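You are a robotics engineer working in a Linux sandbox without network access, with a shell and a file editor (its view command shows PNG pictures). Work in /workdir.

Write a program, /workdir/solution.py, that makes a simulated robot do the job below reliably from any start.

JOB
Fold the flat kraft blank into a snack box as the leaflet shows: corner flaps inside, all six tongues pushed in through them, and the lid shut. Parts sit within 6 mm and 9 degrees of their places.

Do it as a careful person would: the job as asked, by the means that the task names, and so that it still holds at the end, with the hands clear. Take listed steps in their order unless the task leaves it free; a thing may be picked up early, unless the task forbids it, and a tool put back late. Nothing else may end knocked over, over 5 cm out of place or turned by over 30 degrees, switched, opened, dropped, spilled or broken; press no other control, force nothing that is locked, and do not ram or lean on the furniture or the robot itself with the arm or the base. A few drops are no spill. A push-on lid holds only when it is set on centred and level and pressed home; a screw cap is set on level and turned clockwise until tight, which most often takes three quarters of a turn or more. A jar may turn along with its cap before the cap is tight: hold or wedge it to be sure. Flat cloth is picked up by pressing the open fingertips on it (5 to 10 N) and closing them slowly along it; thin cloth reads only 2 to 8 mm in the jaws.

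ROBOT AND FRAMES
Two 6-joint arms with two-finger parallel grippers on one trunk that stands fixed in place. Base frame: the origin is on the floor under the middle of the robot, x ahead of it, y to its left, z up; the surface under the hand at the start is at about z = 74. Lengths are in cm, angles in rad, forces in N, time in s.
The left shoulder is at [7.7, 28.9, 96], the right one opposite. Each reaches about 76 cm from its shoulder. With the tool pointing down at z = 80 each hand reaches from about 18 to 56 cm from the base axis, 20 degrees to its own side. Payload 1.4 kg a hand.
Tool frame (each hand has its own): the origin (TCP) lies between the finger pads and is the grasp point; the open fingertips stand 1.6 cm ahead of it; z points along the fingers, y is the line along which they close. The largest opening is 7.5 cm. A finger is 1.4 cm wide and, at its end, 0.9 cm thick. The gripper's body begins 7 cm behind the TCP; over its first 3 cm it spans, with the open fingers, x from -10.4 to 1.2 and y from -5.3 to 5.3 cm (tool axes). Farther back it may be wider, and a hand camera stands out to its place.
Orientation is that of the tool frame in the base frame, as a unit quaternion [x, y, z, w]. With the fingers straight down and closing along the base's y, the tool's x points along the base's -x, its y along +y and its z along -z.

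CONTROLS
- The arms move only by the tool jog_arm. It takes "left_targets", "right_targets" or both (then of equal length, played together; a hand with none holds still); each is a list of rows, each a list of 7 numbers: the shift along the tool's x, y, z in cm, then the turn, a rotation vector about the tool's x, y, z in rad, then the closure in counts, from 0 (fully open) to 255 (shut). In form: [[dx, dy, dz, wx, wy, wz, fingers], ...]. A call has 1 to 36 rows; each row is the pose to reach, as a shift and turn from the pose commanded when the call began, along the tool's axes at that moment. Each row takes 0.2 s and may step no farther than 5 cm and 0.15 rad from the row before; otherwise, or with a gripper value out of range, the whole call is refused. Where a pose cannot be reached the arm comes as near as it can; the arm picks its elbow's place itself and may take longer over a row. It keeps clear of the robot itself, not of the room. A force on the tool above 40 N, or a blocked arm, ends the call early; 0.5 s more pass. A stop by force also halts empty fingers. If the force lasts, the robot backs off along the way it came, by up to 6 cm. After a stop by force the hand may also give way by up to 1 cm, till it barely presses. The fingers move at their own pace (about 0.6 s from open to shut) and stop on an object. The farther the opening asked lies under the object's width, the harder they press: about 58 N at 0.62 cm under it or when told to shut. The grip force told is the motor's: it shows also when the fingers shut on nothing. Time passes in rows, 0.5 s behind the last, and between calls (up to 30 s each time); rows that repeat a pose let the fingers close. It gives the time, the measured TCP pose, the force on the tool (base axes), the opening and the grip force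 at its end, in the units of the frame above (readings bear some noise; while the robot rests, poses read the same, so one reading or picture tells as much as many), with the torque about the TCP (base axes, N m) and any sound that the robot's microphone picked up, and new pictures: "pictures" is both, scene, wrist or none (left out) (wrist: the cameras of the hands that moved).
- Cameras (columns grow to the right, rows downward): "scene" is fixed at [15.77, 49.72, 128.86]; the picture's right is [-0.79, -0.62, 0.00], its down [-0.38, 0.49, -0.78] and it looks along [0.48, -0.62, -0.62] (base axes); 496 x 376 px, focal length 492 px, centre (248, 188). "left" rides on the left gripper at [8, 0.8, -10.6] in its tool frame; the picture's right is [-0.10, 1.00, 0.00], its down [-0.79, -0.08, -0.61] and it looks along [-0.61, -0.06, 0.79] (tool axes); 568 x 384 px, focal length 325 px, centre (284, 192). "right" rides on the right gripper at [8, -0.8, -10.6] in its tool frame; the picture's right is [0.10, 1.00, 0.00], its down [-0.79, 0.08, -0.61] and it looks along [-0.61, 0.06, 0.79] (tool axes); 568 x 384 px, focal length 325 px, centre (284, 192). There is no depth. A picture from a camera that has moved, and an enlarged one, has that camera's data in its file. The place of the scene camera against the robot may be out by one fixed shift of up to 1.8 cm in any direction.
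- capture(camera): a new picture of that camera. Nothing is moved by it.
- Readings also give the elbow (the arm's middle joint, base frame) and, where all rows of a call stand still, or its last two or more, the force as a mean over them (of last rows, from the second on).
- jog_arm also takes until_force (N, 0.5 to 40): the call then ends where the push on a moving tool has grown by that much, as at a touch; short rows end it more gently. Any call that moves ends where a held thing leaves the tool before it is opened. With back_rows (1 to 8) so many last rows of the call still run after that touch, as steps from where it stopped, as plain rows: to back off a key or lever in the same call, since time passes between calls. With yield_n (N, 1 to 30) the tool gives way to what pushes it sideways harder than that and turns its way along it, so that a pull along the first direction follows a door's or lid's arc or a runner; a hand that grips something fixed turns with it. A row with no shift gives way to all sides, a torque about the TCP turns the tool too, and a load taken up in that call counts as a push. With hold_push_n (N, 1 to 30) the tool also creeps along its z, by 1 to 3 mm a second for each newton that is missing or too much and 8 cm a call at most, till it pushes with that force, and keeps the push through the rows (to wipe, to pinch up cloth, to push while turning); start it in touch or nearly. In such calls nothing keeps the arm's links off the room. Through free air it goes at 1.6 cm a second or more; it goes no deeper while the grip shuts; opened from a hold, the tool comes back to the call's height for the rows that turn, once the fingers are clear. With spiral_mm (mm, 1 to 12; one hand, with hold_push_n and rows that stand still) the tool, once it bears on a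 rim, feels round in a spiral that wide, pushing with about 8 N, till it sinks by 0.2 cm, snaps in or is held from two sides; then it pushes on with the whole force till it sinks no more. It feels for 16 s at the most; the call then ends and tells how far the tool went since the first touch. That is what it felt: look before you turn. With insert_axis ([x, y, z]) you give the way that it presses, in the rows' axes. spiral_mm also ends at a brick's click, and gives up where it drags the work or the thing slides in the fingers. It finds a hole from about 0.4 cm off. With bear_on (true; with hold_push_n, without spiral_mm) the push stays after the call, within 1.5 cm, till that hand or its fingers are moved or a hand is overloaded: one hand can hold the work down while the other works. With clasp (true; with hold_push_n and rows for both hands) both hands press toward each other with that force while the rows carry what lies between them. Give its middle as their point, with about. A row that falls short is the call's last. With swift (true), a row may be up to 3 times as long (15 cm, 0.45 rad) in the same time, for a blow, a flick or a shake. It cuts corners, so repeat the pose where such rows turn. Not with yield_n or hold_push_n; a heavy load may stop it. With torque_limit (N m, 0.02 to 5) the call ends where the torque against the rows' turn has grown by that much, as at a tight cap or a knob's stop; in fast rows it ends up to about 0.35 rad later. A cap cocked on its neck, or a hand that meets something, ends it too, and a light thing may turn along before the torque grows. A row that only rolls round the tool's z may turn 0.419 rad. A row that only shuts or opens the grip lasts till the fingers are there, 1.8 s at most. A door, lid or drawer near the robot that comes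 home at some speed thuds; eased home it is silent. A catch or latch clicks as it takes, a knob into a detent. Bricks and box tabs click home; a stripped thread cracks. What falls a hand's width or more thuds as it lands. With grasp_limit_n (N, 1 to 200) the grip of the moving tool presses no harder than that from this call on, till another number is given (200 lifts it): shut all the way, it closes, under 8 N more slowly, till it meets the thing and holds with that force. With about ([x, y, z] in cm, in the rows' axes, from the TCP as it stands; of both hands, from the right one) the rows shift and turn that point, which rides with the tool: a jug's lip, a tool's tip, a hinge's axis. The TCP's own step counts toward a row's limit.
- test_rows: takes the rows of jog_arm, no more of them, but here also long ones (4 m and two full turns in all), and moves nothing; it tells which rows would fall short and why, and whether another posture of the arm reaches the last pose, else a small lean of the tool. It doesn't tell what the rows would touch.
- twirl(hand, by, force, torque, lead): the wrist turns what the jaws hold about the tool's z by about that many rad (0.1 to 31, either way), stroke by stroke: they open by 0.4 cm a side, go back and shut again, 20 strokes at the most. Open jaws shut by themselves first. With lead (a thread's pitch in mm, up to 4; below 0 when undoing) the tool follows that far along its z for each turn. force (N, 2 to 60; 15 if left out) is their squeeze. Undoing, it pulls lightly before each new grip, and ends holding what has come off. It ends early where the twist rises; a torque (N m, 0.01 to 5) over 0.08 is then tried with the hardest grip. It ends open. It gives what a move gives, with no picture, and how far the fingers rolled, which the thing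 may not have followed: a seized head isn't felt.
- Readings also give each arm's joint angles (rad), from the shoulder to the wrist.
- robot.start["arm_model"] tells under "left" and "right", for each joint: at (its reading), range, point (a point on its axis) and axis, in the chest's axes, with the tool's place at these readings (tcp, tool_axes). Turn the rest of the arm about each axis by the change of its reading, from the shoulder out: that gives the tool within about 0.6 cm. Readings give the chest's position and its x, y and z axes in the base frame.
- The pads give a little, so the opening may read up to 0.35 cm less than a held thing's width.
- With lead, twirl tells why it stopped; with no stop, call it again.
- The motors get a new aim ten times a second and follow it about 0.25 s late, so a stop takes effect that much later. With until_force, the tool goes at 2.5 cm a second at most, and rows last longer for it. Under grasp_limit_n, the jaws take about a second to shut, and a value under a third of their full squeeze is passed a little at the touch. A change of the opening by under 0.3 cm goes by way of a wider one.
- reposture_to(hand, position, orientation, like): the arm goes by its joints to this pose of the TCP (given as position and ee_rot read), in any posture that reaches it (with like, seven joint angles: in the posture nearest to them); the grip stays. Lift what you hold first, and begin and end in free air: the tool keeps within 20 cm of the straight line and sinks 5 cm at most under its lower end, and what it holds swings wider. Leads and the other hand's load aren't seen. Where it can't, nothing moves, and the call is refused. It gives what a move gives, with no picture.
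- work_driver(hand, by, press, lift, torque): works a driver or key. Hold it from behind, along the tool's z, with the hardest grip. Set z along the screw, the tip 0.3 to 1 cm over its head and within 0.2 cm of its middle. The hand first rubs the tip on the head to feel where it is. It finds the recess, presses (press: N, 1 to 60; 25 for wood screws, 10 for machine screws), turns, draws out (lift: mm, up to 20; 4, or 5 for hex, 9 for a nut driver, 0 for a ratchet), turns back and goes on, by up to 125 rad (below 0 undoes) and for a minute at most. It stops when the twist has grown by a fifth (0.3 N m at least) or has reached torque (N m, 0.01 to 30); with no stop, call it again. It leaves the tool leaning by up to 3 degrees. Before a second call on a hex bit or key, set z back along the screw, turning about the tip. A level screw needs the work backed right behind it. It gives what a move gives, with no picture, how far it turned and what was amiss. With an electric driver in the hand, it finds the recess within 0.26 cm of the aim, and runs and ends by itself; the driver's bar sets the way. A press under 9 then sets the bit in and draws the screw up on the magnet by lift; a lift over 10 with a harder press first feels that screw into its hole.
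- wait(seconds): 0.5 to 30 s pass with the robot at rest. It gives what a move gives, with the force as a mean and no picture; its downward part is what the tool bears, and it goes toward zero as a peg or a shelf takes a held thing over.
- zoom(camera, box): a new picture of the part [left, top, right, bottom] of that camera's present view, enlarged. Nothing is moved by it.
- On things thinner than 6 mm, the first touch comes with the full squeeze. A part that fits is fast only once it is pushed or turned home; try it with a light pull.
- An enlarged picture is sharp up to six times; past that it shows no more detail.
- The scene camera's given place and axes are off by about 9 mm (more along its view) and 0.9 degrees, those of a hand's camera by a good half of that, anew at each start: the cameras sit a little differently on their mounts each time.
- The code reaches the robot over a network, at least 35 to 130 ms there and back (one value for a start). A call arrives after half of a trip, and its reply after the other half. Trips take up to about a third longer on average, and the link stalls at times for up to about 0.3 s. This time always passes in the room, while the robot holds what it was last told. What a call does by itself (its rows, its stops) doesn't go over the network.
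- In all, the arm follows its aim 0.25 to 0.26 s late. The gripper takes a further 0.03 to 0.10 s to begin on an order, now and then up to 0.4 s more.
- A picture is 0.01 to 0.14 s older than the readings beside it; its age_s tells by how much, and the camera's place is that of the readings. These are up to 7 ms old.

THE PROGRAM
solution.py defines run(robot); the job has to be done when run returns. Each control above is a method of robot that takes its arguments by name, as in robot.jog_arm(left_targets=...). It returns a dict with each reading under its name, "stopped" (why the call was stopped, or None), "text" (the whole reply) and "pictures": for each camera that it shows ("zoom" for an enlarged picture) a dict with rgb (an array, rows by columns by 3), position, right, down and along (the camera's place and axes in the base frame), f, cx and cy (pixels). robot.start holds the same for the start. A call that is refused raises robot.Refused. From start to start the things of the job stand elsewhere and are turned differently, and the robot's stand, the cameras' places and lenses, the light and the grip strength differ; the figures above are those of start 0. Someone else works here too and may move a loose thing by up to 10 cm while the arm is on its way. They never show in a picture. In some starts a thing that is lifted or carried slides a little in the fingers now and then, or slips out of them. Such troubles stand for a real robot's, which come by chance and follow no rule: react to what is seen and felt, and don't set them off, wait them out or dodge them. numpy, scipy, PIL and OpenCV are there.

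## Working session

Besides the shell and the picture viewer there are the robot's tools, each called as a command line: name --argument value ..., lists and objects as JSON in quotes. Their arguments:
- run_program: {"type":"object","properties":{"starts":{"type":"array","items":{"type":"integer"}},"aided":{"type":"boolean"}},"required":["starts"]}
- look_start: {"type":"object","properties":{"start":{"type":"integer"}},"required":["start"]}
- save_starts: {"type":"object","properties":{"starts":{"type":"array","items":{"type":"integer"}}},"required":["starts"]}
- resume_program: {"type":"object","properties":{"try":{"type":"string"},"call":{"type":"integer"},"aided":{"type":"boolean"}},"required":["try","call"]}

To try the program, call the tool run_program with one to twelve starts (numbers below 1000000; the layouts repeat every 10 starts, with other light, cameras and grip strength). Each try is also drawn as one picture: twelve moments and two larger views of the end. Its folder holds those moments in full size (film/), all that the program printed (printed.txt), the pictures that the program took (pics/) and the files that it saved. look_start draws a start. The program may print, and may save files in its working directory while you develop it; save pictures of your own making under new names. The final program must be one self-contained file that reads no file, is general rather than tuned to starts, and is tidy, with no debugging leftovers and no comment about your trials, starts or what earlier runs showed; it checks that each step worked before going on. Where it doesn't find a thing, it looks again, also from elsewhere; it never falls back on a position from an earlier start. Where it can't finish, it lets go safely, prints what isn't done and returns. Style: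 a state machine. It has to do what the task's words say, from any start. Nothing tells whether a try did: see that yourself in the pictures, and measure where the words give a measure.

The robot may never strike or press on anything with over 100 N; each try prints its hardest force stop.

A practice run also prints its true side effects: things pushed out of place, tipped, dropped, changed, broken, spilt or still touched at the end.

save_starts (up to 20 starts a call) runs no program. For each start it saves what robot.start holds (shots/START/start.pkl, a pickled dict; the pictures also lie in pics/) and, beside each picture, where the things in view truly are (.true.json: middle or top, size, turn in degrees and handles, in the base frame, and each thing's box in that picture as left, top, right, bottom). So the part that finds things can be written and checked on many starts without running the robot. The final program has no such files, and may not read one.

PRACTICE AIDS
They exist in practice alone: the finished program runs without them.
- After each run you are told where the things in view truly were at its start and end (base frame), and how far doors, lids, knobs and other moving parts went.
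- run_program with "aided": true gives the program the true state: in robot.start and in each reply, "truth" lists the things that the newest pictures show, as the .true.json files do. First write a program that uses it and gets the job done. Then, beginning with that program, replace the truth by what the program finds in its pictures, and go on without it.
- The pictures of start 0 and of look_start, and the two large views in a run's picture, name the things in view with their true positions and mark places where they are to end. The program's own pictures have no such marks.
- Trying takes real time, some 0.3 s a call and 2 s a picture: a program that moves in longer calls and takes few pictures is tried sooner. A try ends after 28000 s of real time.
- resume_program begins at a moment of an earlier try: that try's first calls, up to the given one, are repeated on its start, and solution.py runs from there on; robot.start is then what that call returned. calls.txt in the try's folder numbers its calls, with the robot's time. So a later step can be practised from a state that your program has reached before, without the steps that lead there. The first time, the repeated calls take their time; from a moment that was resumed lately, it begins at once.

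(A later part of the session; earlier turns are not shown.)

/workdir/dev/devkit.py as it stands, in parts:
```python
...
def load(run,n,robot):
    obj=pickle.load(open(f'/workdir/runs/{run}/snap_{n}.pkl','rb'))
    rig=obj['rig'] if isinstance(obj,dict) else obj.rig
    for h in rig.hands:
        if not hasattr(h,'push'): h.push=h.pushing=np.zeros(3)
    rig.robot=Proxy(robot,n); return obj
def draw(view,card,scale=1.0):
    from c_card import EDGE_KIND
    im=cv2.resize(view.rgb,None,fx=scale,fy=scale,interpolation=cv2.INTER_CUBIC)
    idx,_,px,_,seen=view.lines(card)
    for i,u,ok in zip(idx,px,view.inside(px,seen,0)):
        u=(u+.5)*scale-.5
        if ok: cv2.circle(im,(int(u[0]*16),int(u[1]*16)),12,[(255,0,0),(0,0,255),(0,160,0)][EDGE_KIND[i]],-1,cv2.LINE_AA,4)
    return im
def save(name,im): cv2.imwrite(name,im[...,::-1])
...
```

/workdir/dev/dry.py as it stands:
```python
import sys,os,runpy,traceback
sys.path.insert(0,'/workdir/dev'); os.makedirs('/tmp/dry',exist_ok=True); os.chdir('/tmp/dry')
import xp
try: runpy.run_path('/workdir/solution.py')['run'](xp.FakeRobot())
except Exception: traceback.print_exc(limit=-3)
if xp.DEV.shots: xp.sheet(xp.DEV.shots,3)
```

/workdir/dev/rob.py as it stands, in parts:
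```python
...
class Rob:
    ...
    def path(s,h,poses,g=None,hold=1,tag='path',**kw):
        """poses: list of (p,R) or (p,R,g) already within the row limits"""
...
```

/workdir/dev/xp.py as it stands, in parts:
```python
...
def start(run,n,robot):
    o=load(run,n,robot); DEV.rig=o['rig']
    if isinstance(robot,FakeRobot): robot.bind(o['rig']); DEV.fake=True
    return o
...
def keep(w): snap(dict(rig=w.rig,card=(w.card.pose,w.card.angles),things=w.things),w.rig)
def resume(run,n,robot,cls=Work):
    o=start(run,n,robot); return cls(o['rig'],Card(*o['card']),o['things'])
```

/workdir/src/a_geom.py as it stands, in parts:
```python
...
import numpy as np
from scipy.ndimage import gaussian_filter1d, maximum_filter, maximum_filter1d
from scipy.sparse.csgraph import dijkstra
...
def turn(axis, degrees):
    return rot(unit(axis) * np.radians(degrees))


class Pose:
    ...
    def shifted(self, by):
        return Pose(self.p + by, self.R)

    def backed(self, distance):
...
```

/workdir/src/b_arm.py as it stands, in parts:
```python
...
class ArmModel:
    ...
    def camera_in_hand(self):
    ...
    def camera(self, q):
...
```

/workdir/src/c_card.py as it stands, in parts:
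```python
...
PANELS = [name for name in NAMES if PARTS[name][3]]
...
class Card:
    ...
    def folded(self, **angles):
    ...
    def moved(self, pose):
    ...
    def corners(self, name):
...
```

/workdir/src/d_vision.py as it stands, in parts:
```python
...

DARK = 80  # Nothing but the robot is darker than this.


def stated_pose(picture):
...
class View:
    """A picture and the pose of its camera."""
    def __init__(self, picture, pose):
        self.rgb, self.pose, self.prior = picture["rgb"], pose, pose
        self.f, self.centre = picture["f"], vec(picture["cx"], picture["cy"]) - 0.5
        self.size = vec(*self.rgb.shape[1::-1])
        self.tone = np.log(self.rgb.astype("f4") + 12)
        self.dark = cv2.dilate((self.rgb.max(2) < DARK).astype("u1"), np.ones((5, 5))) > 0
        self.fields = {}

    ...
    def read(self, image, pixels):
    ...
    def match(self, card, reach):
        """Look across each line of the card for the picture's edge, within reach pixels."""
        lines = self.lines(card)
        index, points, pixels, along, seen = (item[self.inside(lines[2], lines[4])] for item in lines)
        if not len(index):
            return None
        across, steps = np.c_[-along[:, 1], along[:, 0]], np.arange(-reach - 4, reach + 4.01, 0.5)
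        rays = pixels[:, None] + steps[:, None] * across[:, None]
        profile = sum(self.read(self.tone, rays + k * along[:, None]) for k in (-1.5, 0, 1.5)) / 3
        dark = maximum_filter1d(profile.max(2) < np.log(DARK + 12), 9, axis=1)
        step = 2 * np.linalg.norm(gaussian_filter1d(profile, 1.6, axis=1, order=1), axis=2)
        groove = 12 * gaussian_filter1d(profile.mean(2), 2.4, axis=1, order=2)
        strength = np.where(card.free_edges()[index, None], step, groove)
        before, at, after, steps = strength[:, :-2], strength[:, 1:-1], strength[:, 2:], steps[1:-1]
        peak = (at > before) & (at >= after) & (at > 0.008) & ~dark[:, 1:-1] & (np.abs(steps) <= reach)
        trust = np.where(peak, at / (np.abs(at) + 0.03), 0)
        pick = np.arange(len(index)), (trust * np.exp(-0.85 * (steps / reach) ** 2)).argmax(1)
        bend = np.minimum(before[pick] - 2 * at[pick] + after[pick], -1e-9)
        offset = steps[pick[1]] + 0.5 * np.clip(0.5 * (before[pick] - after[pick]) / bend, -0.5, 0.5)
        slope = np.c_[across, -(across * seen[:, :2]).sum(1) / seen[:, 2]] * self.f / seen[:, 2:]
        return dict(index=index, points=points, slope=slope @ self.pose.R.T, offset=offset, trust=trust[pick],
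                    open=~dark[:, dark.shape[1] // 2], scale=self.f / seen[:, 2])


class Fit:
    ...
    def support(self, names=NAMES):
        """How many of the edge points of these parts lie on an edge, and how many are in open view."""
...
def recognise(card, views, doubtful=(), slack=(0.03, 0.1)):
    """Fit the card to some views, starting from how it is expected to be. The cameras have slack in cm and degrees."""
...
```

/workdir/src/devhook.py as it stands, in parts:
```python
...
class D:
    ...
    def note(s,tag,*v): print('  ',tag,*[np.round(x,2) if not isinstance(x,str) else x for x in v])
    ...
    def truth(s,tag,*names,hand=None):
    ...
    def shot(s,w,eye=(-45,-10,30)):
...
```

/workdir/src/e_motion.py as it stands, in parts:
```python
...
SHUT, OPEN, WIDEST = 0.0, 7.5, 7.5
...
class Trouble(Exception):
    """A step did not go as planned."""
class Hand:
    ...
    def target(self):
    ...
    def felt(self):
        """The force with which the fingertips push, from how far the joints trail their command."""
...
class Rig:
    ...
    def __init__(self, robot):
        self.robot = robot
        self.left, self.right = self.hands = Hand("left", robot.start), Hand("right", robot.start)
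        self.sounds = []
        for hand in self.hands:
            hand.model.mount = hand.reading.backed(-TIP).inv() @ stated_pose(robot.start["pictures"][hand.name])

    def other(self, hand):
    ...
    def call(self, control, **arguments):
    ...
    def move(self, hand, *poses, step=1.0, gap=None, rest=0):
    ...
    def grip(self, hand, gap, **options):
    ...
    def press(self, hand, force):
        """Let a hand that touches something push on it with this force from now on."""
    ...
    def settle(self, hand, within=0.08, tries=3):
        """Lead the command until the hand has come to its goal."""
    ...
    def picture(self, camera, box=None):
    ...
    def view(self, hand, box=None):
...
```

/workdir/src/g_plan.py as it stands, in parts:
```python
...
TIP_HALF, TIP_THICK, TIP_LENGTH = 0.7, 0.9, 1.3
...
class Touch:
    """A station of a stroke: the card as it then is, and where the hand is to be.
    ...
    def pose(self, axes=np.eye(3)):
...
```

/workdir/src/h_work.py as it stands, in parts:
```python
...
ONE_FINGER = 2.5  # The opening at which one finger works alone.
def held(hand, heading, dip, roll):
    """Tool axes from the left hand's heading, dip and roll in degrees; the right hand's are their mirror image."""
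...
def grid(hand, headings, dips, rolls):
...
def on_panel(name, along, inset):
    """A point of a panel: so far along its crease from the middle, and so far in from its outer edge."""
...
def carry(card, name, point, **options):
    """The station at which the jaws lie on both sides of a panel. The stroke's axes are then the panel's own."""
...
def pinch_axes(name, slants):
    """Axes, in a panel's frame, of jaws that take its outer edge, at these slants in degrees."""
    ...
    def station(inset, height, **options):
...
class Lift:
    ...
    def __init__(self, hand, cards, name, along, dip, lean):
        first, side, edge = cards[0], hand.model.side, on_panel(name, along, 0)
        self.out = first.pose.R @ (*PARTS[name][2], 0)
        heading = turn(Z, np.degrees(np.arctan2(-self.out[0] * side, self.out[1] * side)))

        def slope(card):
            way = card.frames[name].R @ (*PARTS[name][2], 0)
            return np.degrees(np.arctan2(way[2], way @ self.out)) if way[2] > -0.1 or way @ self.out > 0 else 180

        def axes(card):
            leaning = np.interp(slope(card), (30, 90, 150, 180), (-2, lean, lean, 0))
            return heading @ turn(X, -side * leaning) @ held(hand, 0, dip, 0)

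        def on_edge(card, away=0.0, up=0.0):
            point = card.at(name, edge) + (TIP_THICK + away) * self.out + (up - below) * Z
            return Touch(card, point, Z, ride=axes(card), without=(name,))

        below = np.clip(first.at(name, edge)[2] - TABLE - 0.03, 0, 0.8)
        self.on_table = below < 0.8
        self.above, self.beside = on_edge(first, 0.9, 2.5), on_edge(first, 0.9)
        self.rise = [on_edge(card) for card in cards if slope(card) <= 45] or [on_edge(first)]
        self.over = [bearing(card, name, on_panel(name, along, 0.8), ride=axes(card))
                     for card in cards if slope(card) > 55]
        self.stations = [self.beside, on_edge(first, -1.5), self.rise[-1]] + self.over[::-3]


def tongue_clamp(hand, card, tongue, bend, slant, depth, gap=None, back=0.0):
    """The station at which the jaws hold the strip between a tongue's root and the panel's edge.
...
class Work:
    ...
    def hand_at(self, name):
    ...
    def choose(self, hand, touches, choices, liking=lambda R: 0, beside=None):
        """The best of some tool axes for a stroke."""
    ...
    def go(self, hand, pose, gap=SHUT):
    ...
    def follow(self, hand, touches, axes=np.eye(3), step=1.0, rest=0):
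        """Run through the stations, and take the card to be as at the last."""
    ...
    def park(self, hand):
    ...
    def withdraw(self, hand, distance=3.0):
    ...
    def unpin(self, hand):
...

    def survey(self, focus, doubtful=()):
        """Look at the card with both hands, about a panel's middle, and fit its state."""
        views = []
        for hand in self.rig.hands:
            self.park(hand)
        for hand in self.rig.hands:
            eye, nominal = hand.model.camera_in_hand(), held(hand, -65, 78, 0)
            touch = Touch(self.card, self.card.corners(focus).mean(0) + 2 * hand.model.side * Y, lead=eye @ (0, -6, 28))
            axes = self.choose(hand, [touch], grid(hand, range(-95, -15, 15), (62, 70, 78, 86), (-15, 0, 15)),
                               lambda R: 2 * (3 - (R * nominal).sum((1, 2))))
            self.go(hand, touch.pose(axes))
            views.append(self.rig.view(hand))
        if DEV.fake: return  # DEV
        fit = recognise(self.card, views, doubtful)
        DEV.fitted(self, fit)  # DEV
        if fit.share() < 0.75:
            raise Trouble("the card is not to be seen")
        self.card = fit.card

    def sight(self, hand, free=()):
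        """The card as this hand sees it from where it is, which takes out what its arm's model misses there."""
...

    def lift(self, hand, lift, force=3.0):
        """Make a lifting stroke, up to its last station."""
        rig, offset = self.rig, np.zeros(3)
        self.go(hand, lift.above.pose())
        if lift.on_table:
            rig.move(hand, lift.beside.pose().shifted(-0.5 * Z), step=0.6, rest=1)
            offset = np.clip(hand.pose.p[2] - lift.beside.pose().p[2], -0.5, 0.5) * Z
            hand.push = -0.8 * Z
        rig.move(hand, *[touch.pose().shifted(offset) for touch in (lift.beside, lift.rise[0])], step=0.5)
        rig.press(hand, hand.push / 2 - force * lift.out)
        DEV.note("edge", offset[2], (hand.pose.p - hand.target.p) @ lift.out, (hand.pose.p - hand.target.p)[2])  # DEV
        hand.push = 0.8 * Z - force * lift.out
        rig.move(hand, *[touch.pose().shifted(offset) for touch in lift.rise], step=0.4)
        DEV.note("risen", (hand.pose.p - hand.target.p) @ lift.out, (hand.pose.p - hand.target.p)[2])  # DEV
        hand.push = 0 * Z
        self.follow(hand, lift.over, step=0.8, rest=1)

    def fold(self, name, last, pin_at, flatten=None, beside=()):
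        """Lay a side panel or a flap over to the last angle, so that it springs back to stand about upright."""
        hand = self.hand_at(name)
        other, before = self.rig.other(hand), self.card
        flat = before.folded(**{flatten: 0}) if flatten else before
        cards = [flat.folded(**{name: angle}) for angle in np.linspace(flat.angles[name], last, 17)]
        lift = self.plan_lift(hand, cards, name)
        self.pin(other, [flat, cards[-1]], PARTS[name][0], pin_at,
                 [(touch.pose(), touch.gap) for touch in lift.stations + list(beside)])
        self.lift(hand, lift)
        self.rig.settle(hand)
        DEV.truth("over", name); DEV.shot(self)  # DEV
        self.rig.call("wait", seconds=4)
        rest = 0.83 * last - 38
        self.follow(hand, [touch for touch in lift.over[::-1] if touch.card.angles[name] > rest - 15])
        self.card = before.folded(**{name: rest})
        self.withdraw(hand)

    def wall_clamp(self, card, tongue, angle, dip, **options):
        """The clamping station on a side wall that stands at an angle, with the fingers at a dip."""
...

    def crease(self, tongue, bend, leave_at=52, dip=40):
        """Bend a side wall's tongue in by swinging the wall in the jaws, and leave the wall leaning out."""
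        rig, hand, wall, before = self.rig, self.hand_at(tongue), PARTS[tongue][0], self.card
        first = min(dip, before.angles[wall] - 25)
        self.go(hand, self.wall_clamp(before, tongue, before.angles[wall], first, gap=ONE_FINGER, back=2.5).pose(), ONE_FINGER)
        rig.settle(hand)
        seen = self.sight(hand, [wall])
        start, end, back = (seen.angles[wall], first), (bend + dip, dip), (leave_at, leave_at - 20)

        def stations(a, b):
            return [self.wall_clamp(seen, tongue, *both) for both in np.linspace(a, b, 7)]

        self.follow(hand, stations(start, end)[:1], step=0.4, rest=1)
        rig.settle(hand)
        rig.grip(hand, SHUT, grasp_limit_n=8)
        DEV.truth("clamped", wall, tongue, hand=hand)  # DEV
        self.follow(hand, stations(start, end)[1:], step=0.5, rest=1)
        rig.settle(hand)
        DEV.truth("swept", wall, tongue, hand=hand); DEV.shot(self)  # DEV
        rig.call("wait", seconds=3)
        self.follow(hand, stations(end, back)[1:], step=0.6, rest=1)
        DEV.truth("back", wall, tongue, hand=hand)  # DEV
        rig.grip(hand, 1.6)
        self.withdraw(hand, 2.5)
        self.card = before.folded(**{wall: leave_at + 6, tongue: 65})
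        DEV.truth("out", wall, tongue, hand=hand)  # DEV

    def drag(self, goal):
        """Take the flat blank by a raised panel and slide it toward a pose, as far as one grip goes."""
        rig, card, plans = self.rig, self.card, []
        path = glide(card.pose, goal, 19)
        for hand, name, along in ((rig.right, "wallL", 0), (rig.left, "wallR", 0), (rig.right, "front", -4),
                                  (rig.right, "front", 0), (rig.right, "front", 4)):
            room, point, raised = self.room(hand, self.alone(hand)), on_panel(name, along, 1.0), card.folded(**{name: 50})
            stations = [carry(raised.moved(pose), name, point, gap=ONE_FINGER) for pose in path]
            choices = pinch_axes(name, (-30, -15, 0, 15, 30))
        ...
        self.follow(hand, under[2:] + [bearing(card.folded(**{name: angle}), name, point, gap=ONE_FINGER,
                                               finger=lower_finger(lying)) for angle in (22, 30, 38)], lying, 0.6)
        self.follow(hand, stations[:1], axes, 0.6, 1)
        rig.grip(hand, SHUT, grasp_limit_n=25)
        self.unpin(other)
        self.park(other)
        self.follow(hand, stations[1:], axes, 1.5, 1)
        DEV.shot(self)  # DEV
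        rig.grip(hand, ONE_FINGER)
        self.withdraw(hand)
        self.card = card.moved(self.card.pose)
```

View /tmp/m.png

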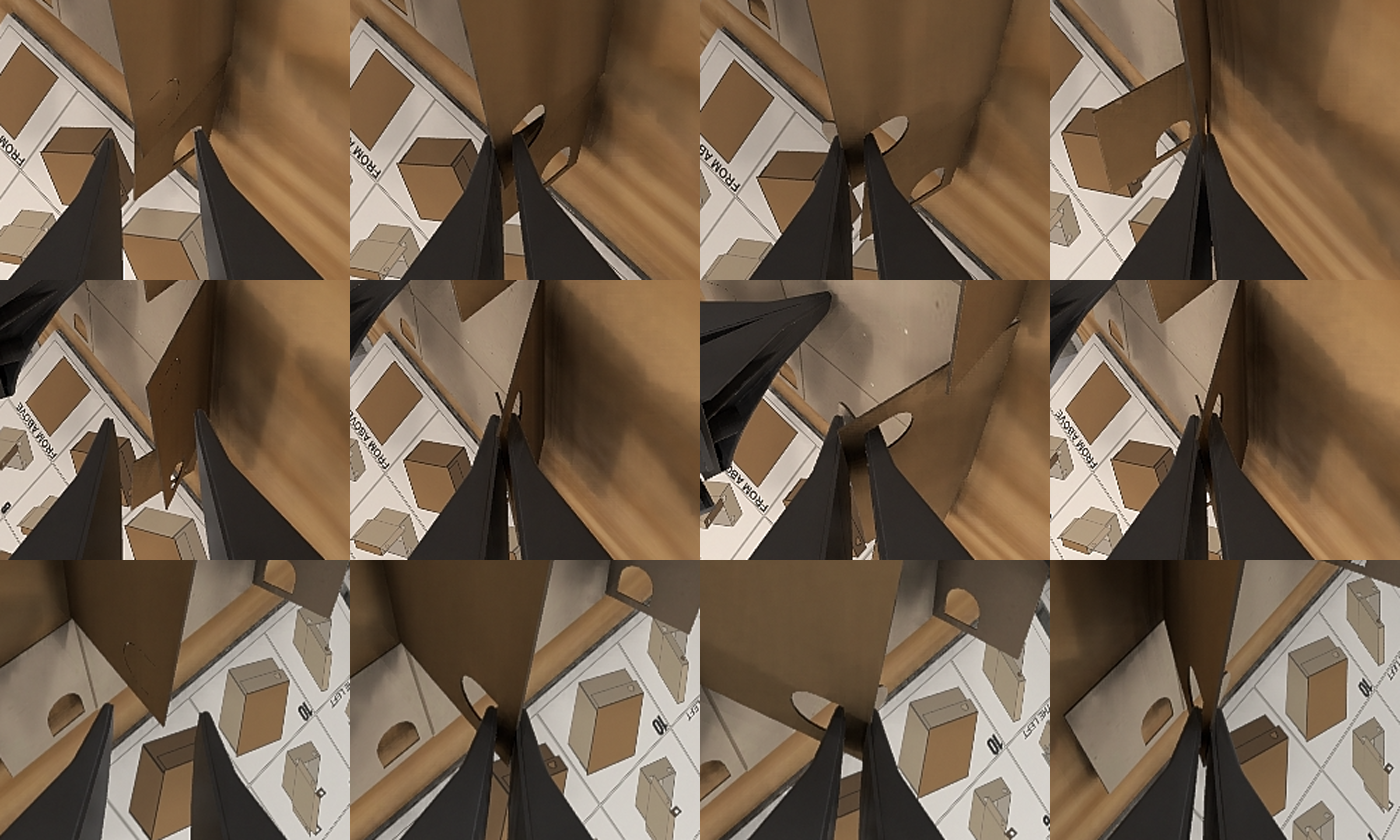

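```bash
cd /workdir; cat > dev/seen.py <<'E'
from xp import *
def loadseen(path):
    card,vs,t=pickle.load(open(path,'rb'))
    return card,[View(dict(rgb=rgb,f=f,cx=c[0]+.5,cy=c[1]+.5),P) for rgb,f,c,P in vs],t
E
python3 - <<'E'
import sys; sys.path.insert(0,'/workdir/dev')
from seen import *
card,views,t=loadseen('/workdir/runs/046_start7/seen_483.pkl')
print({k:(round(card.angles[k]),t.get(k)) for k in NAMES[1:]})
true=card.folded(**{k:v for k,v in t.items() if k in NAMES})
for g,sp in ((true,0.01),(true,4),(card,4)):
    for v in views: v.pose=v.prior
    f=Fit(g,views,(0.5,0.5,0.03,0.3,0.3,3),dict.fromkeys(NAMES[1:],sp),np.repeat((0.03,0.1),3))
    print(f.support(),[(n,round(f.card.angles[n],1),f.support([n])) for n in ('wallL','wallR','floor','front')],f.card.pose.p)
    if sp<1: save('/tmp/m.png',np.vstack([draw(v,f.card,2.2)[50:750] for v in views]))
E
```

```text
{'floor': (0, 0.9), 'front': (10, 9.9), 'lid': (-2, -2.8), 'lip': (11, None), 'wallL': (58, 62.7), 'frontflapL': (0, 0.2), 'backflapL': (1, 0.6), 'skirtL': (12, 12.0), 'lidflapL': (0, -0.1), 'fronttongueL': (65, 64.6), 'backtongueL': (65, 43.8), 'lidtongueL': (-1, -0.0), 'wallR': (55, 60.3), 'frontflapR': (89, 88.2), 'backflapR': (85, 83.8), 'skirtR': (12, 12.0), 'lidflapR': (-1, -0.0), 'fronttongueR': (65, 29.9), 'backtongueR': (65, 45.0), 'lidtongueR': (0, None)}
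(1000, 1031) [('wallL', np.float64(62.7), (60, 62)), ('wallR', np.float64(60.3), (83, 100)), ('floor', np.float64(0.9), (72, 73)), ('front', np.float64(9.9), (123, 124))] [45.55  0.49 74.06]
(1012, 1067) [('wallL', np.float64(64.2), (75, 99)), ('wallR', np.float64(60.9), (84, 101)), ('floor', np.float64(0.1), (72, 73)), ('front', np.float64(9.9), (122, 123))] [45.52  0.5  74.09]
(1015, 1090) [('wallL', np.float64(55.3), (72, 84)), ('wallR', np.float64(54.8), (104, 136)), ('floor', np.float64(0.0), (72, 73)), ('front', np.float64(10.0), (123, 124))] [45.52  0.51 74.09]
```

View /tmp/m.png

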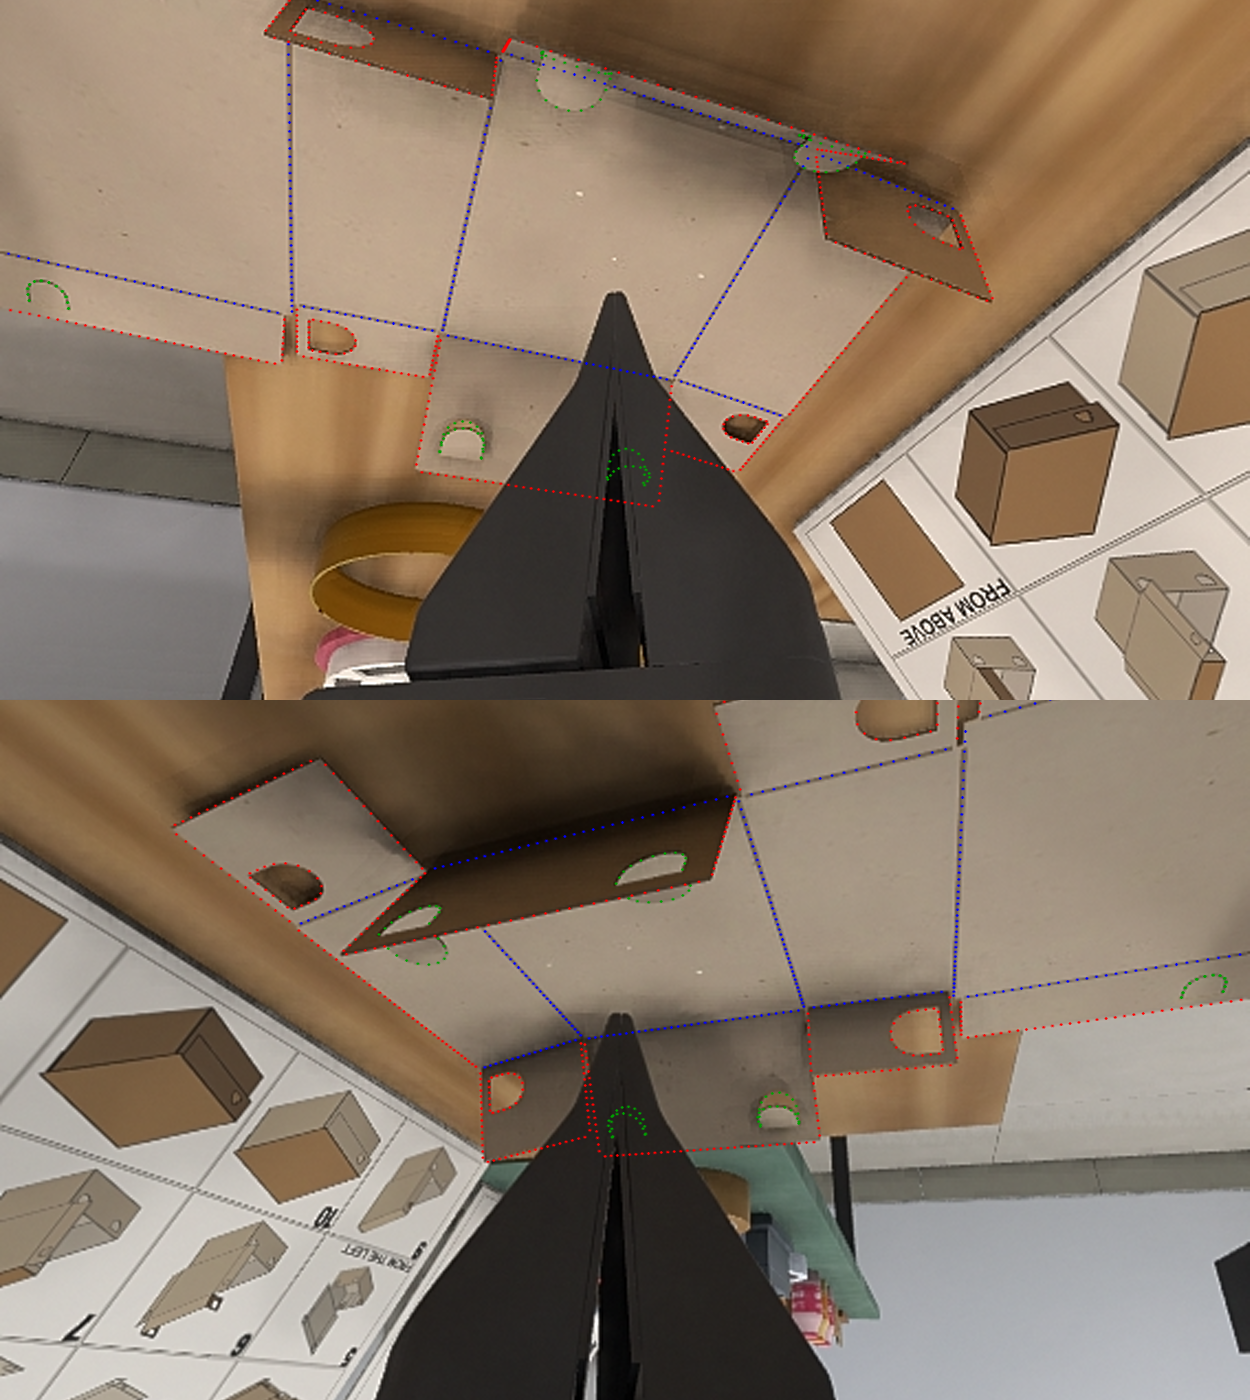

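```bash
cd /workdir; cp -r src /tmp/src_bak2; python3 - <<'E'
import re
p='src/d_vision.py'; s=open(p).read()
s=s.replace('''DARK = 80  # Nothing but the robot is darker than this.
''','''DARK = 80  # The robot is darker than this, and grey where shaded card is brown.
''')
s=s.replace('''        self.dark = cv2.dilate((self.rgb.max(2) < DARK).astype("u1"), np.ones((5, 5))) > 0
''','''        smooth = cv2.blur(self.rgb, (3, 3)).astype("f4")
        robot = (smooth.max(2) < DARK) & (smooth[..., 0] < 1.35 * smooth[..., 2] + 3)
        self.dark = cv2.dilate(cv2.erode(robot.astype("u1"), np.ones((3, 3))), np.ones((9, 9))) > 0
''')
s=s.replace('''        dark = maximum_filter1d(profile.max(2) < np.log(DARK + 12), 9, axis=1)
''','''        dark = self.read(self.dark.astype("f4"), rays) > 0.5
''')
open(p,'w').write(s)
p='src/a_geom.py'; s=open(p).read()
s=s.replace(', maximum_filter, maximum_filter1d',', maximum_filter'); open(p,'w').write(s)
E
cat > dev/re_seen.py <<'E'
import sys; sys.path.insert(0,'/workdir/dev')
from seen import *
for path in sys.argv[1:]:
    card,views,t=loadseen(path); t0=time.time()
    fit=recognise(card,views,[n for n in PANELS[1:] if abs(t.get(n,card.angles[n])-card.angles[n])>15 or n.startswith('wall')]); c=fit.card
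    print(os.path.basename(path),fit.support(),'%.1fs'%(time.time()-t0),*[f"{n}={a:.0f}({t[n]:.0f})" for n,a in c.angles.items() if abs(t.get(n,a)-a)>2.5])
E
python3 dev/re_seen.py runs/046_start7/seen_*.pkl; python3 - <<'E'
import sys; sys.path.insert(0,'/workdir/dev')
from seen import *
card,views,t=loadseen('/workdir/runs/046_start7/seen_483.pkl')
save('/tmp/m.png',np.hstack([np.where(v.dark[...,None],np.array([255,0,255],'u1'),v.rgb) for v in views]))
E
```

```text
seen_116.pkl (1407, 1418) 1.8s
seen_140.pkl (1425, 1443) 4.1s
seen_164.pkl (1410, 1434) 3.2s backtongueL=25(-0)
seen_189.pkl (1416, 1435) 3.0s
seen_212.pkl (1400, 1434) 1.6s
seen_235.pkl (1404, 1440) 2.2s
seen_259.pkl (1407, 1436) 2.3s
seen_282.pkl (1392, 1427) 2.2s
seen_307.pkl (1396, 1429) 2.3s
seen_331.pkl (1416, 1439) 2.3s
seen_355.pkl (1371, 1412) 2.0s
seen_419.pkl (1371, 1443) 1.7s wallR=56(60) fronttongueR=65(30) backtongueR=65(45)
seen_483.pkl (1323, 1433) 2.4s backtongueL=64(44) wallR=57(60) fronttongueR=65(30) backtongueR=64(45)
seen_93.pkl (1546, 1560) 1.6s
```

View /tmp/m.png

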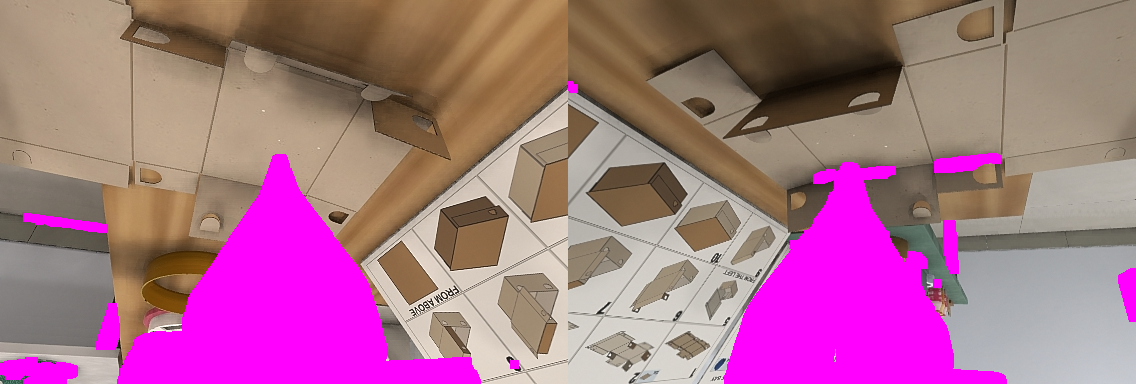

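```bash
cd /workdir; python3 - <<'E'
p='src/h_work.py'; s=open(p).read()
a=s.index('        def axes(card):'); b=s.index('        below = np.clip')
s=s[:a]+'''        def axes(card):
            leaning = np.interp(slope(card), (10, 45, 90, 150, 180), (-3, 22, lean, lean, 0))
            return heading @ turn(X, -side * leaning) @ held(hand, 0, dip, 0)

        def on_edge(card, away=0.0, up=0.0):
            corner = (TIP_HALF, -np.sign(axes(card)[:, 1] @ self.out) * TIP_THICK, 0)
            return Touch(card, card.at(name, edge) + away * self.out + (up - below) * Z, lead=corner,
                         ride=axes(card), without=(name,))

'''+s[b:]
a=s.index('    def lift(self, hand, lift'); b=s.index('    def fold(self')
s=s[:a]+'''    def catch(self, hand, lift, force):
        """Bring the fingers against the panel's edge. Gives how far from its expected place they met it."""
        rig = self.rig
        for down in (2, 3, 4) if lift.on_table else (0,):
            self.go(hand, lift.above.pose())
            rig.move(hand, lift.beside.pose(), step=0.6)
            rig.press(hand, -down * Z)
            rig.move(hand, lift.rise[0].pose(), step=0.4)
            rig.press(hand, -down * Z - (force + 0.7 * down) * lift.out)
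            offset = hand.pose.p - hand.target.p
            DEV.note("edge", down, offset @ lift.out, offset[2], hand.felt())  # DEV
            if offset @ lift.out > -1.1:
                return np.clip(offset @ lift.out, -0.6, 0.3) * lift.out + np.clip(offset[2], -0.5, 0.5) * Z
            rig.press(hand, 0 * Z)
            rig.move(hand, hand.target.shifted(2.5 * Z))
        raise Trouble("the fingers do not catch the card's edge")

    def lift(self, hand, lift, force=3.0):
        """Make a lifting stroke, up to its last station."""
        offset = self.catch(hand, lift, force)
        hand.push = 0.8 * Z - force * lift.out
        self.rig.move(hand, *[touch.pose().shifted(offset) for touch in lift.rise], step=0.4)
        DEV.note("risen", (hand.pose.p - hand.target.p) @ lift.out, (hand.pose.p - hand.target.p)[2])  # DEV
        hand.push = 0 * Z
        self.follow(hand, lift.over, step=0.8, rest=1)

'''+s[b:]
a=s.index('    def crease(self'); b=s.index('    def drag(self')
s=s[:a]+'''    def crease(self, tongue, bend, dip=40, entry=22):
        """Bend a side wall's tongue in by swinging the wall in the jaws."""
        rig, hand, wall, before = self.rig, self.hand_at(tongue), PARTS[tongue][0], self.card
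        ahead = self.wall_clamp(before, tongue, before.angles[wall], before.angles[wall] - entry, gap=ONE_FINGER, back=2.5)
        self.go(hand, ahead.pose(), ONE_FINGER)
        rig.settle(hand)
        seen = self.sight(hand, [wall])
        sweep = np.linspace((seen.angles[wall], seen.angles[wall] - entry), (bend + dip, dip), 7)
        stations = [self.wall_clamp(seen, tongue, *both) for both in sweep]
        self.follow(hand, stations[:1], step=0.4, rest=1)
        rig.settle(hand)
        rig.grip(hand, SHUT, grasp_limit_n=8)
        DEV.truth("clamped", wall, tongue, hand=hand)  # DEV
        self.follow(hand, stations[1:], step=0.5, rest=1)
        rig.settle(hand)
        DEV.truth("swept", wall, tongue, hand=hand); DEV.shot(self)  # DEV
        rig.call("wait", seconds=3)
        rig.grip(hand, 1.6)
        self.withdraw(hand, 2.5)
        self.card = before.folded(**{wall: max(before.angles[wall], 78), tongue: 65})
        DEV.truth("out", wall, tongue, hand=hand)  # DEV

    def pinch(self, hand, cards, name, along=0.0, depth=1.0, force=8):
        """Take a panel's outer edge between the jaws and carry it through these states of the card."""
        stations = [carry(card, name, on_panel(name, along, depth), gap=ONE_FINGER) for card in cards]
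        axes = self.choose(hand, stations, pinch_axes(name, (-45, -30, -15, 0, 15, 30, 45)))
        self.go(hand, stations[0].pose(axes).backed(depth + 2), ONE_FINGER)
        self.follow(hand, stations[:1], axes, 0.6)
        self.rig.grip(hand, SHUT, grasp_limit_n=force)
        self.follow(hand, stations[1:], axes, 0.8, 1)

    def let_go(self, hand):
        self.rig.grip(hand, ONE_FINGER)
        self.withdraw(hand)

    def lean_out(self, name, rest):
        """Bend an upright panel back, so that it stays at a smaller angle."""
        hand, before = self.hand_at(name), self.card
        self.pinch(hand, [before.folded(**{name: angle}) for angle in np.linspace(before.angles[name], rest - 13, 5)], name)
        DEV.truth("leant", name)  # DEV
        self.rig.call("wait", seconds=2)
        self.let_go(hand)
        self.card = before.folded(**{name: rest})

'''+s[b:]
s=s.replace('''        rig.grip(hand, ONE_FINGER)
        self.withdraw(hand)
        self.card = card.moved(self.card.pose)''','''        self.let_go(hand)
        self.card = card.folded(**{name: 25}).moved(self.card.pose)''')
a=s.index('    def survey(self'); b=s.index('        if DEV.fake: return  # DEV')
s=s[:a]+'''    def look_at(self, hand, point):
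        eye, nominal = hand.model.camera_in_hand(), held(hand, -65, 78, 0)
        touch = Touch(self.card, point, lead=eye @ (0, -6, 28))
        axes = self.choose(hand, [touch], grid(hand, range(-95, -15, 15), (62, 70, 78, 86), (-15, 0, 15)),
                           lambda R: 2 * (3 - (R * nominal).sum((1, 2))))
        self.go(hand, touch.pose(axes))

    def survey(self, focus, doubtful=()):
        """Look at the card with both hands, about a panel's middle, and fit its state."""
        views = []
        for hand in self.rig.hands:
            self.park(hand)
        for hand in self.rig.hands:
            self.look_at(hand, self.card.corners(focus).mean(0) + 2 * hand.model.side * Y)
            views.append(self.rig.view(hand))
'''+s[b:]
open(p,'w').write(s)
p='src/e_motion.py'; s=open(p).read()
s+='''
    def close_up(self, hand, point, radius):
        """An enlarged view of what lies within a radius of a point."""
        seen = hand.model.camera(hand.q).inv() @ point
        half = radius * hand.lens[0] / seen[2] * vec(1.48, 1)
        middle = np.clip(hand.lens[0] * seen[:2] / seen[2] + hand.lens[1:], half, 2 * hand.lens[1:] - half)
        return self.view(hand, np.r_[middle - half, middle + half])
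'''
s=s.replace('''            hand.model.mount = hand.reading.backed(-TIP).inv() @ stated_pose(robot.start["pictures"][hand.name])
''','''            picture = robot.start["pictures"][hand.name]
            hand.model.mount = hand.reading.backed(-TIP).inv() @ stated_pose(picture)
            hand.lens = vec(picture["f"], picture["cx"], picture["cy"])
''')
open(p,'w').write(s)
p='dev/devkit.py'; s=open(p).read()
s=s.replace('''        if not hasattr(h,'push')''','''        if not hasattr(h,'lens'):
            p=pickle.load(open(f"/workdir/shots/{run.split('start')[1]}/start.pkl",'rb'))['pictures'][h.name]; h.lens=np.array([p['f'],p['cx'],p['cy']],float)
        if not hasattr(h,'push')''')
open(p,'w').write(s)
p='src/devhook.py'; s=open(p).read()
s=s.replace('''DEV=D()''','''    def store(s,w,view,tag):
        if s.fake: return
        r=w.rig.robot
        pickle.dump((w.card,[(view.rgb,view.f,view.centre,view.prior)],s.true(r.n-8)),open(f'{tag}_{r.n}.pkl','wb'))
DEV=D()''')
open(p,'w').write(s)
E
cat > solution.py <<'E'
import sys
sys.path.insert(0,'/workdir/dev')
from xp import *
def run(robot):
    w=resume('046_start7',116,robot); rig=w.rig; L,R=rig.hands; DEV.verbose=DEV.fake
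    w.card=w.card.folded(wallL=25,backtongueL=0)
    for name,parent,y in (('frontflap','front',-8.9),('backflap','back',8.9)):
        for n,s in SIDES.items():
            for _ in range(3):
                if w.card.angles[name+n]>80: break
                try: w.fold(name+n,152,(-2*s,y),parent)
                except Trouble as e: print(e)
                w.unpin(rig.other(w.hand_at(n))); w.survey('floor',[name+n])
    keep(w)
    for n,bends in (('R',(62,70)),('L',(56,66))):
        T=('fronttongue'+n,'backtongue'+n); h=w.hand_at(n); o=rig.other(h)
        w.fold('wall'+n,138,(-2.5*SIDES[n],0),beside=[w.wall_clamp(w.card,t,a,d) for t in T for a,d in ((106,40),(82,60))])
        for t,b in zip(T,bends): w.crease(t,b)
        w.lean_out('wall'+n,60)
        DEV.store(w,rig.view(h),'side')
        w.unpin(o); w.survey('wall'+n,('wall'+n,))
        for t in T:
            for g in (o,h): DEV.store(w,rig.close_up(g,w.card.at(t,TONGUES[t].mean(0)),2.5),'zoom_'+t)
        keep(w)
E
time python3 dev/dry.py | tail -60
```

```text
   pick R (7, 70, 9) -1.0/-0.8
   choose L (-45, 65, -30) -0.2/-0.8
   edge 2 0.0 0.0 [-0.08  4.4  -2.  ]
   risen 0.0 0.0
   choose L (-65, 78, 0) -0.3/-4.5
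   choose R (-65, 62, 0) -0.1/-3.2
   pick L (9, 70, 9) -1.0/-0.8
   choose R (-30, 45, 90) -0.1/-0.4
   edge 2 0.0 0.0 [ 0.08 -4.4  -2.  ]
   risen 0.0 0.0
   choose L (-65, 78, 0) -0.3/-4.5
   choose R (-65, 62, 0) -0.1/-3.2
   pick R (4, 60, 6) -0.8/-0.2
   choose L (-90, 75, -90) -0.3/-0.9
   edge 2 0.0 0.0 [-0.08  4.4  -2.  ]
   risen 0.0 0.0
   choose L (-65, 78, 0) -0.3/-4.5
   choose R (-65, 62, 0) -0.1/-3.2
   pick L (9, 70, 9) -1.0/-0.8
   choose R (-45, 55, 90) -0.0/-0.1
   edge 2 0.0 0.0 [ 0.08 -4.4  -2.  ]
   risen 0.0 0.0
   choose L (-65, 78, 0) -0.3/-4.5
   choose R (-65, 62, 0) -0.1/-3.2
SNAP dry call 204 
   pick L (4, 60, 4) -1.1/-1.2
   choose R (-60, 75, -30) -0.3/-0.9
   edge 0 0.0 0.0 [ 0.05 -3.   -0.  ]
   risen 0.0 0.0
   choose L (-19, 58, -23) -0.3/-1.0
   choose L (-65, 78, 0) -0.3/-4.8
   choose R (-65, 62, 0) -0.1/-3.2
SNAP dry call 254 
   pick R (-14, 59, -15) -1.1/-1.2
   choose L (-60, 75, -30) -0.3/-0.9
   edge 0 0.0 0.0 [-0.05  3.    0.  ]
   risen 0.0 0.0
   choose R (-13, 44, -17) -0.3/-1.0
   choose L (-65, 78, 0) -0.3/-4.5
   choose R (-65, 62, 0) -0.1/-3.2
SNAP dry call 304 
real	0m44.476s
user	0m42.859s
sys	0m1.541s
```

resume_program --try "046_start7" --call 116 --aided true

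```text
start 7: the program ran to its end; ended at 641 s after 239 calls; force stops 0; side effects: none; picture: runs/047_start7/film.png
truly, at the start (base frame, cm): kraft snack box middle [44.6, -4.2, 74.0], turned -1.0 degrees; kraft snack box left back tongue middle [33.1, 0.0, 75.0], turned to -0.0 degrees (shut 65.0, open 0.0); kraft snack box left lid skirt middle [36.1, 13.9, 74.3], turned to 12.0 degrees (shut 90.0, open 0.0); kraft snack box left back corner flap middle [36.3, 4.5, 74.0], turned to 0.0 degrees (shut 90.0, open 0.0); kraft snack box left lid tongue middle [35.9, 17.7, 74.4], turned to -0.0 degrees (shut 36.0, open 0.0); kraft snack box left front corner flap middle [34.7, -12.6, 74.7], turned to -0.0 degrees (shut 90.0, open 0.0); kraft snack box left front tongue middle [32.9, -7.8, 75.0], turned to -0.0 degrees (shut 65.0, open 0.0); kraft snack box left lid corner flap middle [36.1, 21.2, 74.3], turned to -0.0 degrees (shut 90.0, open 0.0); kraft snack box left wall middle [34.7, -4.0, 74.7], turned to 11.9 degrees (shut 90.0, open 0.0); kraft snack box front wall middle [44.3, -13.0, 74.7], turned to 11.8 degrees (shut 90.0, open 0.0); kraft snack box lid middle [45.0, 13.7, 74.0], turned to -0.0 degrees (shut 90.0, open 0.0); kraft snack box back wall middle [44.8, 4.7, 74.0], turned to -0.0 degrees (shut 90.0, open 0.0); large gold collar middle [43.5, -30.0, 75.7], turned -90.0 degrees; kraft snack box lid lip middle [45.2, 21.0, 74.4], turned to 12.0 degrees (shut 90.0, open 0.0); kraft snack box right front corner flap middle [54.0, -13.1, 74.7], turned to -0.0 degrees (shut 90.0, open 0.0); kraft snack box right back corner flap middle [53.2, 4.0, 74.0], turned to 0.0 degrees (shut 90.0, open 0.0)
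truly, at the end (base frame, cm): kraft snack box middle [46.3, 1.1, 74.0], turned 93.0 degrees; kraft snack box left back tongue middle [42.9, -7.9, 78.9], turned to 64.7 degrees (shut 65.0, open 0.0); kraft snack box right back tongue middle [42.0, 9.7, 79.2], turned to 87.5 degrees (shut 65.0, open 0.0); kraft snack box left front tongue middle [50.7, -7.5, 79.0], turned to 71.9 degrees (shut 65.0, open 0.0); large gold collar middle [43.5, -30.0, 75.7], turned -90.0 degrees; kraft snack box right front tongue middle [49.8, 10.1, 79.2], turned to 87.5 degrees (shut 65.0, open 0.0); kraft snack box left wall middle [46.7, -7.3, 76.7], turned to 61.7 degrees (shut 90.0, open 0.0); kraft snack box right wall middle [46.0, 9.4, 76.7], turned to 61.5 degrees (shut 90.0, open 0.0); kraft snack box left back corner flap middle [38.2, -6.2, 75.8], turned to 86.4 degrees (shut 90.0, open 0.0); kraft snack box right back corner flap middle [37.6, 7.6, 75.8], turned to 83.1 degrees (shut 90.0, open 0.0); kraft snack box back wall middle [37.5, 0.6, 74.1], turned to 0.8 degrees (shut 90.0, open 0.0); kraft snack box left front corner flap middle [54.8, -5.4, 77.4], turned to 87.5 degrees (shut 90.0, open 0.0); kraft snack box right front corner flap middle [54.1, 8.1, 77.4], turned to 92.2 degrees (shut 90.0, open 0.0); kraft snack box front wall middle [55.1, 1.5, 74.6], turned to 10.1 degrees (shut 90.0, open 0.0); kraft snack box lid middle [28.4, 0.2, 74.0], turned to -2.2 degrees (shut 90.0, open 0.0); kraft snack box left lid skirt middle [28.8, -8.7, 74.3], turned to 12.0 degrees (shut 90.0, open 0.0)
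truly, parts that move: kraft snack box left back tongue turns from 65 (shut) to 0 (open) degrees: -0 at the start, -0 to 71.1 on the way, 64.7 at the end; kraft snack box left lid skirt turns from 90 (shut) to 0 (open) degrees: 12 at the start, 12 to 12 on the way, 12 at the end; kraft snack box left back corner flap turns from 90 (shut) to 0 (open) degrees: 0 at the start, 0 to 147.7 on the way, 86.4 at the end; kraft snack box left lid tongue turns from 36 (shut) to 0 (open) degrees: -0 at the start, -0 to -0 on the way, -0 at the end; kraft snack box left front corner flap turns from 90 (shut) to 0 (open) degrees: -0 at the start, -0.1 to 150.4 on the way, 87.5 at the end; kraft snack box left front tongue turns from 65 (shut) to 0 (open) degrees: -0 at the start, -0 to 78.4 on the way, 71.9 at the end; kraft snack box left lid corner flap turns from 90 (shut) to 0 (open) degrees: -0 at the start, -0 to 0.1 on the way, 0 at the end; kraft snack box left wall turns from 90 (shut) to 0 (open) degrees: 11.9 at the start, 11.8 to 137 on the way, 61.7 at the end
   edge 2 -0.57 -0.1 [-0.49  3.42 -1.45]
   risen -1.99 0.86
   over frontflapL=150.2 box=[46.5, 0.1, 74.2] 91.0 t1 
  SEEN 140 t=89 (1422, 1447) [45.8  0.7] 91.3 front=8
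   edge 2 -0.7 -0.01 [-2.53 -2.51 -0.23]
   risen -1.91 0.67
   over frontflapR=156.9 box=[46.4, 0.0, 74.1] 90.0 t1 
  SEEN 166 t=128 (1404, 1450) [45.7  0.7] 90.7 frontflapR=92
   edge 2 -0.33 -0.06 [ 1.24  3.86 -2.91]
   risen -0.13 0.22
   over backflapL=147.7 box=[46.4, 0.1, 74.0] 90.0 t0 
  SEEN 191 t=165 (1370, 1419) [45.7  0.8] 90.8 lid=-2 backflapL=86
   edge 2 -0.51 -0.11 [ 0.78 -3.4  -1.63]
   risen -1.38 0.81
   over backflapR=143.7 box=[46.4, 0.1, 74.0] 90.0 t0 
  SEEN 214 t=200 (1363, 1418) [45.6  0.8] 90.7 backflapR=84
SNAP 047_start7 call 214 
   edge 0 -0.45 0.17 [-0.69 -1.93  0.19]
   risen -1.6 0.84
   over wallR=135.5 box=[46.4, 0.1, 74.0] 90.0 t0 
   sight (241, 255) [ 0.1   0.05 -0.16] 77.9
   clamped wallR=62.3 fronttongueR=? box=[46.4, 0.1, 74.0] 90.0 t0 gap=0.04
   swept wallR=97.8 fronttongueR=? box=[46.5, 0.1, 74.0] 89.0 t0 gap=0.63
   out wallR=88.0 fronttongueR=87.7 box=[46.4, 0.1, 74.0] 91.0 t0 gap=1.62
   sight (328, 350) [ 0.09  0.19 -0.01] 77.8
   clamped wallR=70.4 backtongueR=25.2 box=[46.4, 0.1, 74.0] 91.0 t0 gap=0.19
   swept wallR=105.1 backtongueR=95.6 box=[46.4, 0.1, 74.0] 91.0 t0 gap=0.68
   out wallR=93.1 backtongueR=87.6 box=[46.3, 0.1, 74.0] 92.0 t0 gap=1.58
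   leant wallR=47.2 box=[46.3, 0.1, 74.0] 92.0 t0 
  SEEN 278 t=290 (1202, 1259) [45.5  0.7] 92.7 fronttongueR=65(88) backtongueR=65(88)
SNAP 047_start7 call 282 
   edge 0 -0.41 0.13 [ 0.09  2.48 -0.34]
   risen -1.44 0.89
   over wallL=136.8 box=[46.3, 0.1, 74.0] 92.0 t0 
   sight (229, 241) [-0.11  0.18 -0.1 ] 78.5
   clamped wallL=63.1 fronttongueL=? box=[46.3, 0.2, 74.0] 93.0 t0 gap=0.02
   swept wallL=84.3 fronttongueL=78.4 box=[46.5, 1.3, 74.0] 94.0 t0 gap=0.53
   out wallL=78.9 fronttongueL=72.0 box=[46.4, 1.2, 74.0] 94.0 t0 gap=1.64
   sight (304, 335) [-0.55 -0.82  0.02] 78.9
   clamped wallL=63.6 backtongueL=7.7 box=[46.4, 1.3, 74.0] 94.0 t0 gap=0.02
   swept wallL=106.0 backtongueL=71.1 box=[46.5, 1.4, 74.0] 94.0 t0 gap=0.74
   out wallL=87.5 backtongueL=64.7 box=[46.3, 1.3, 74.0] 93.0 t0 gap=1.59
   leant wallL=45.9 box=[46.3, 1.2, 74.0] 93.0 t0 
  SEEN 351 t=384 (1067, 1137) [45.6  1.6] 93.3 fronttongueL=66(72) backflapR=86(83) fronttongueR=65(88) backtongueR=65(88)
SNAP 047_start7 call 355
```

```bash
cd /workdir; cat >> dev/xp.py <<'E'
def tv(rig,*names,cams=('left','right','scene')):
    r=rig.robot
    if isinstance(r.r,FakeRobot): return [0]*len(names)
    n=r.n+1
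    for c in cams:
        rig.picture(c); t=DEV.true(n)
        if all(k in t for k in names): break
    return [t.get(k,'?') for k in names]
def boxat(rig):
    b=rig.robot.box
    return '' if b is None else f"box={b[0]['centre']} {b[0]['yaw']} t{b[0]['tilt']}"
E
cat > solution.py <<'E'
import sys
sys.path.insert(0,'/workdir/dev')
from xp import *
def crease(w,tongue,force,entry,depth,slant=25,dip=40,bends=(50,60,70,80)):
    rig,hand,wall,before=w.rig,w.hand_at(tongue),PARTS[tongue][0],w.card
    cams=(rig.other(hand).name,hand.name,'scene')
    def st(card,a,d,**o): return tongue_clamp(hand,card.folded(**{wall:a}),tongue,a-d,slant,depth,**o)
    def rd(tag): print('   ',tag,tv(rig,wall,tongue,cams=cams),hand.opening,boxat(rig),(hand.pose.p-hand.target.p).round(2))
    print(tongue,force,entry,depth,slant)
    a=before.angles[wall]
    w.go(hand,st(before,a,a-entry,gap=ONE_FINGER,back=2.5).pose(),ONE_FINGER); rig.settle(hand)
    seen=w.sight(hand,[wall]); a=seen.angles[wall]
    w.follow(hand,[st(seen,a,a-entry)],step=.4,rest=1); rig.settle(hand)
    if force: rig.grip(hand,SHUT,grasp_limit_n=force)
    else: rig.grip(hand,st(seen,a,a-entry).gap+.03,grasp_limit_n=8)
    rd('in')
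    for b in bends:
        t=st(seen,b+dip,dip)
        rig.move(hand,t.pose(),step=.4,rest=1,gap=None if force else t.gap+.03); rig.settle(hand); rd(f'bend {b} w={t.gap:.2f}')
    rig.call('wait',seconds=3)
    rig.grip(hand,1.6,grasp_limit_n=8); w.withdraw(hand,2.5); rd('out')
    w.card=before.folded(**{wall:82,tongue:65})
def run(robot):
    w=resume('047_start7',214,robot); rig=w.rig; L,R=rig.hands; DEV.verbose=DEV.fake
    for n,opts in (('R',((3,38,.7),(0,38,.7))),('L',((5,38,.9,15),(2,38,.9,15)))):
        T=('fronttongue'+n,'backtongue'+n); h=w.hand_at(n); o=rig.other(h)
        w.fold('wall'+n,138,(-2.5*SIDES[n],0),beside=[w.wall_clamp(w.card,t,a,d) for t in T for a,d in ((120,40),(82,45))])
        keep(w)
        for t,b in zip(T,opts): crease(w,t,*b)
        w.lean_out('wall'+n,60)
        w.unpin(o); w.survey('wall'+n,('wall'+n,))
E
time python3 dev/dry.py | tail -5
```

```text
    bend 80 w=0.91 [0, 0] 0.0  [0. 0. 0.]
    out [0, 0] 1.6  [0. 0. 0.]
   choose R (-9, 45, -11) -0.3/-1.0
   choose L (-65, 78, 0) -0.3/-4.5
   choose R (-65, 62, 0) -0.1/-3.2
real	0m22.232s
user	0m21.081s
sys	0m1.098s
```

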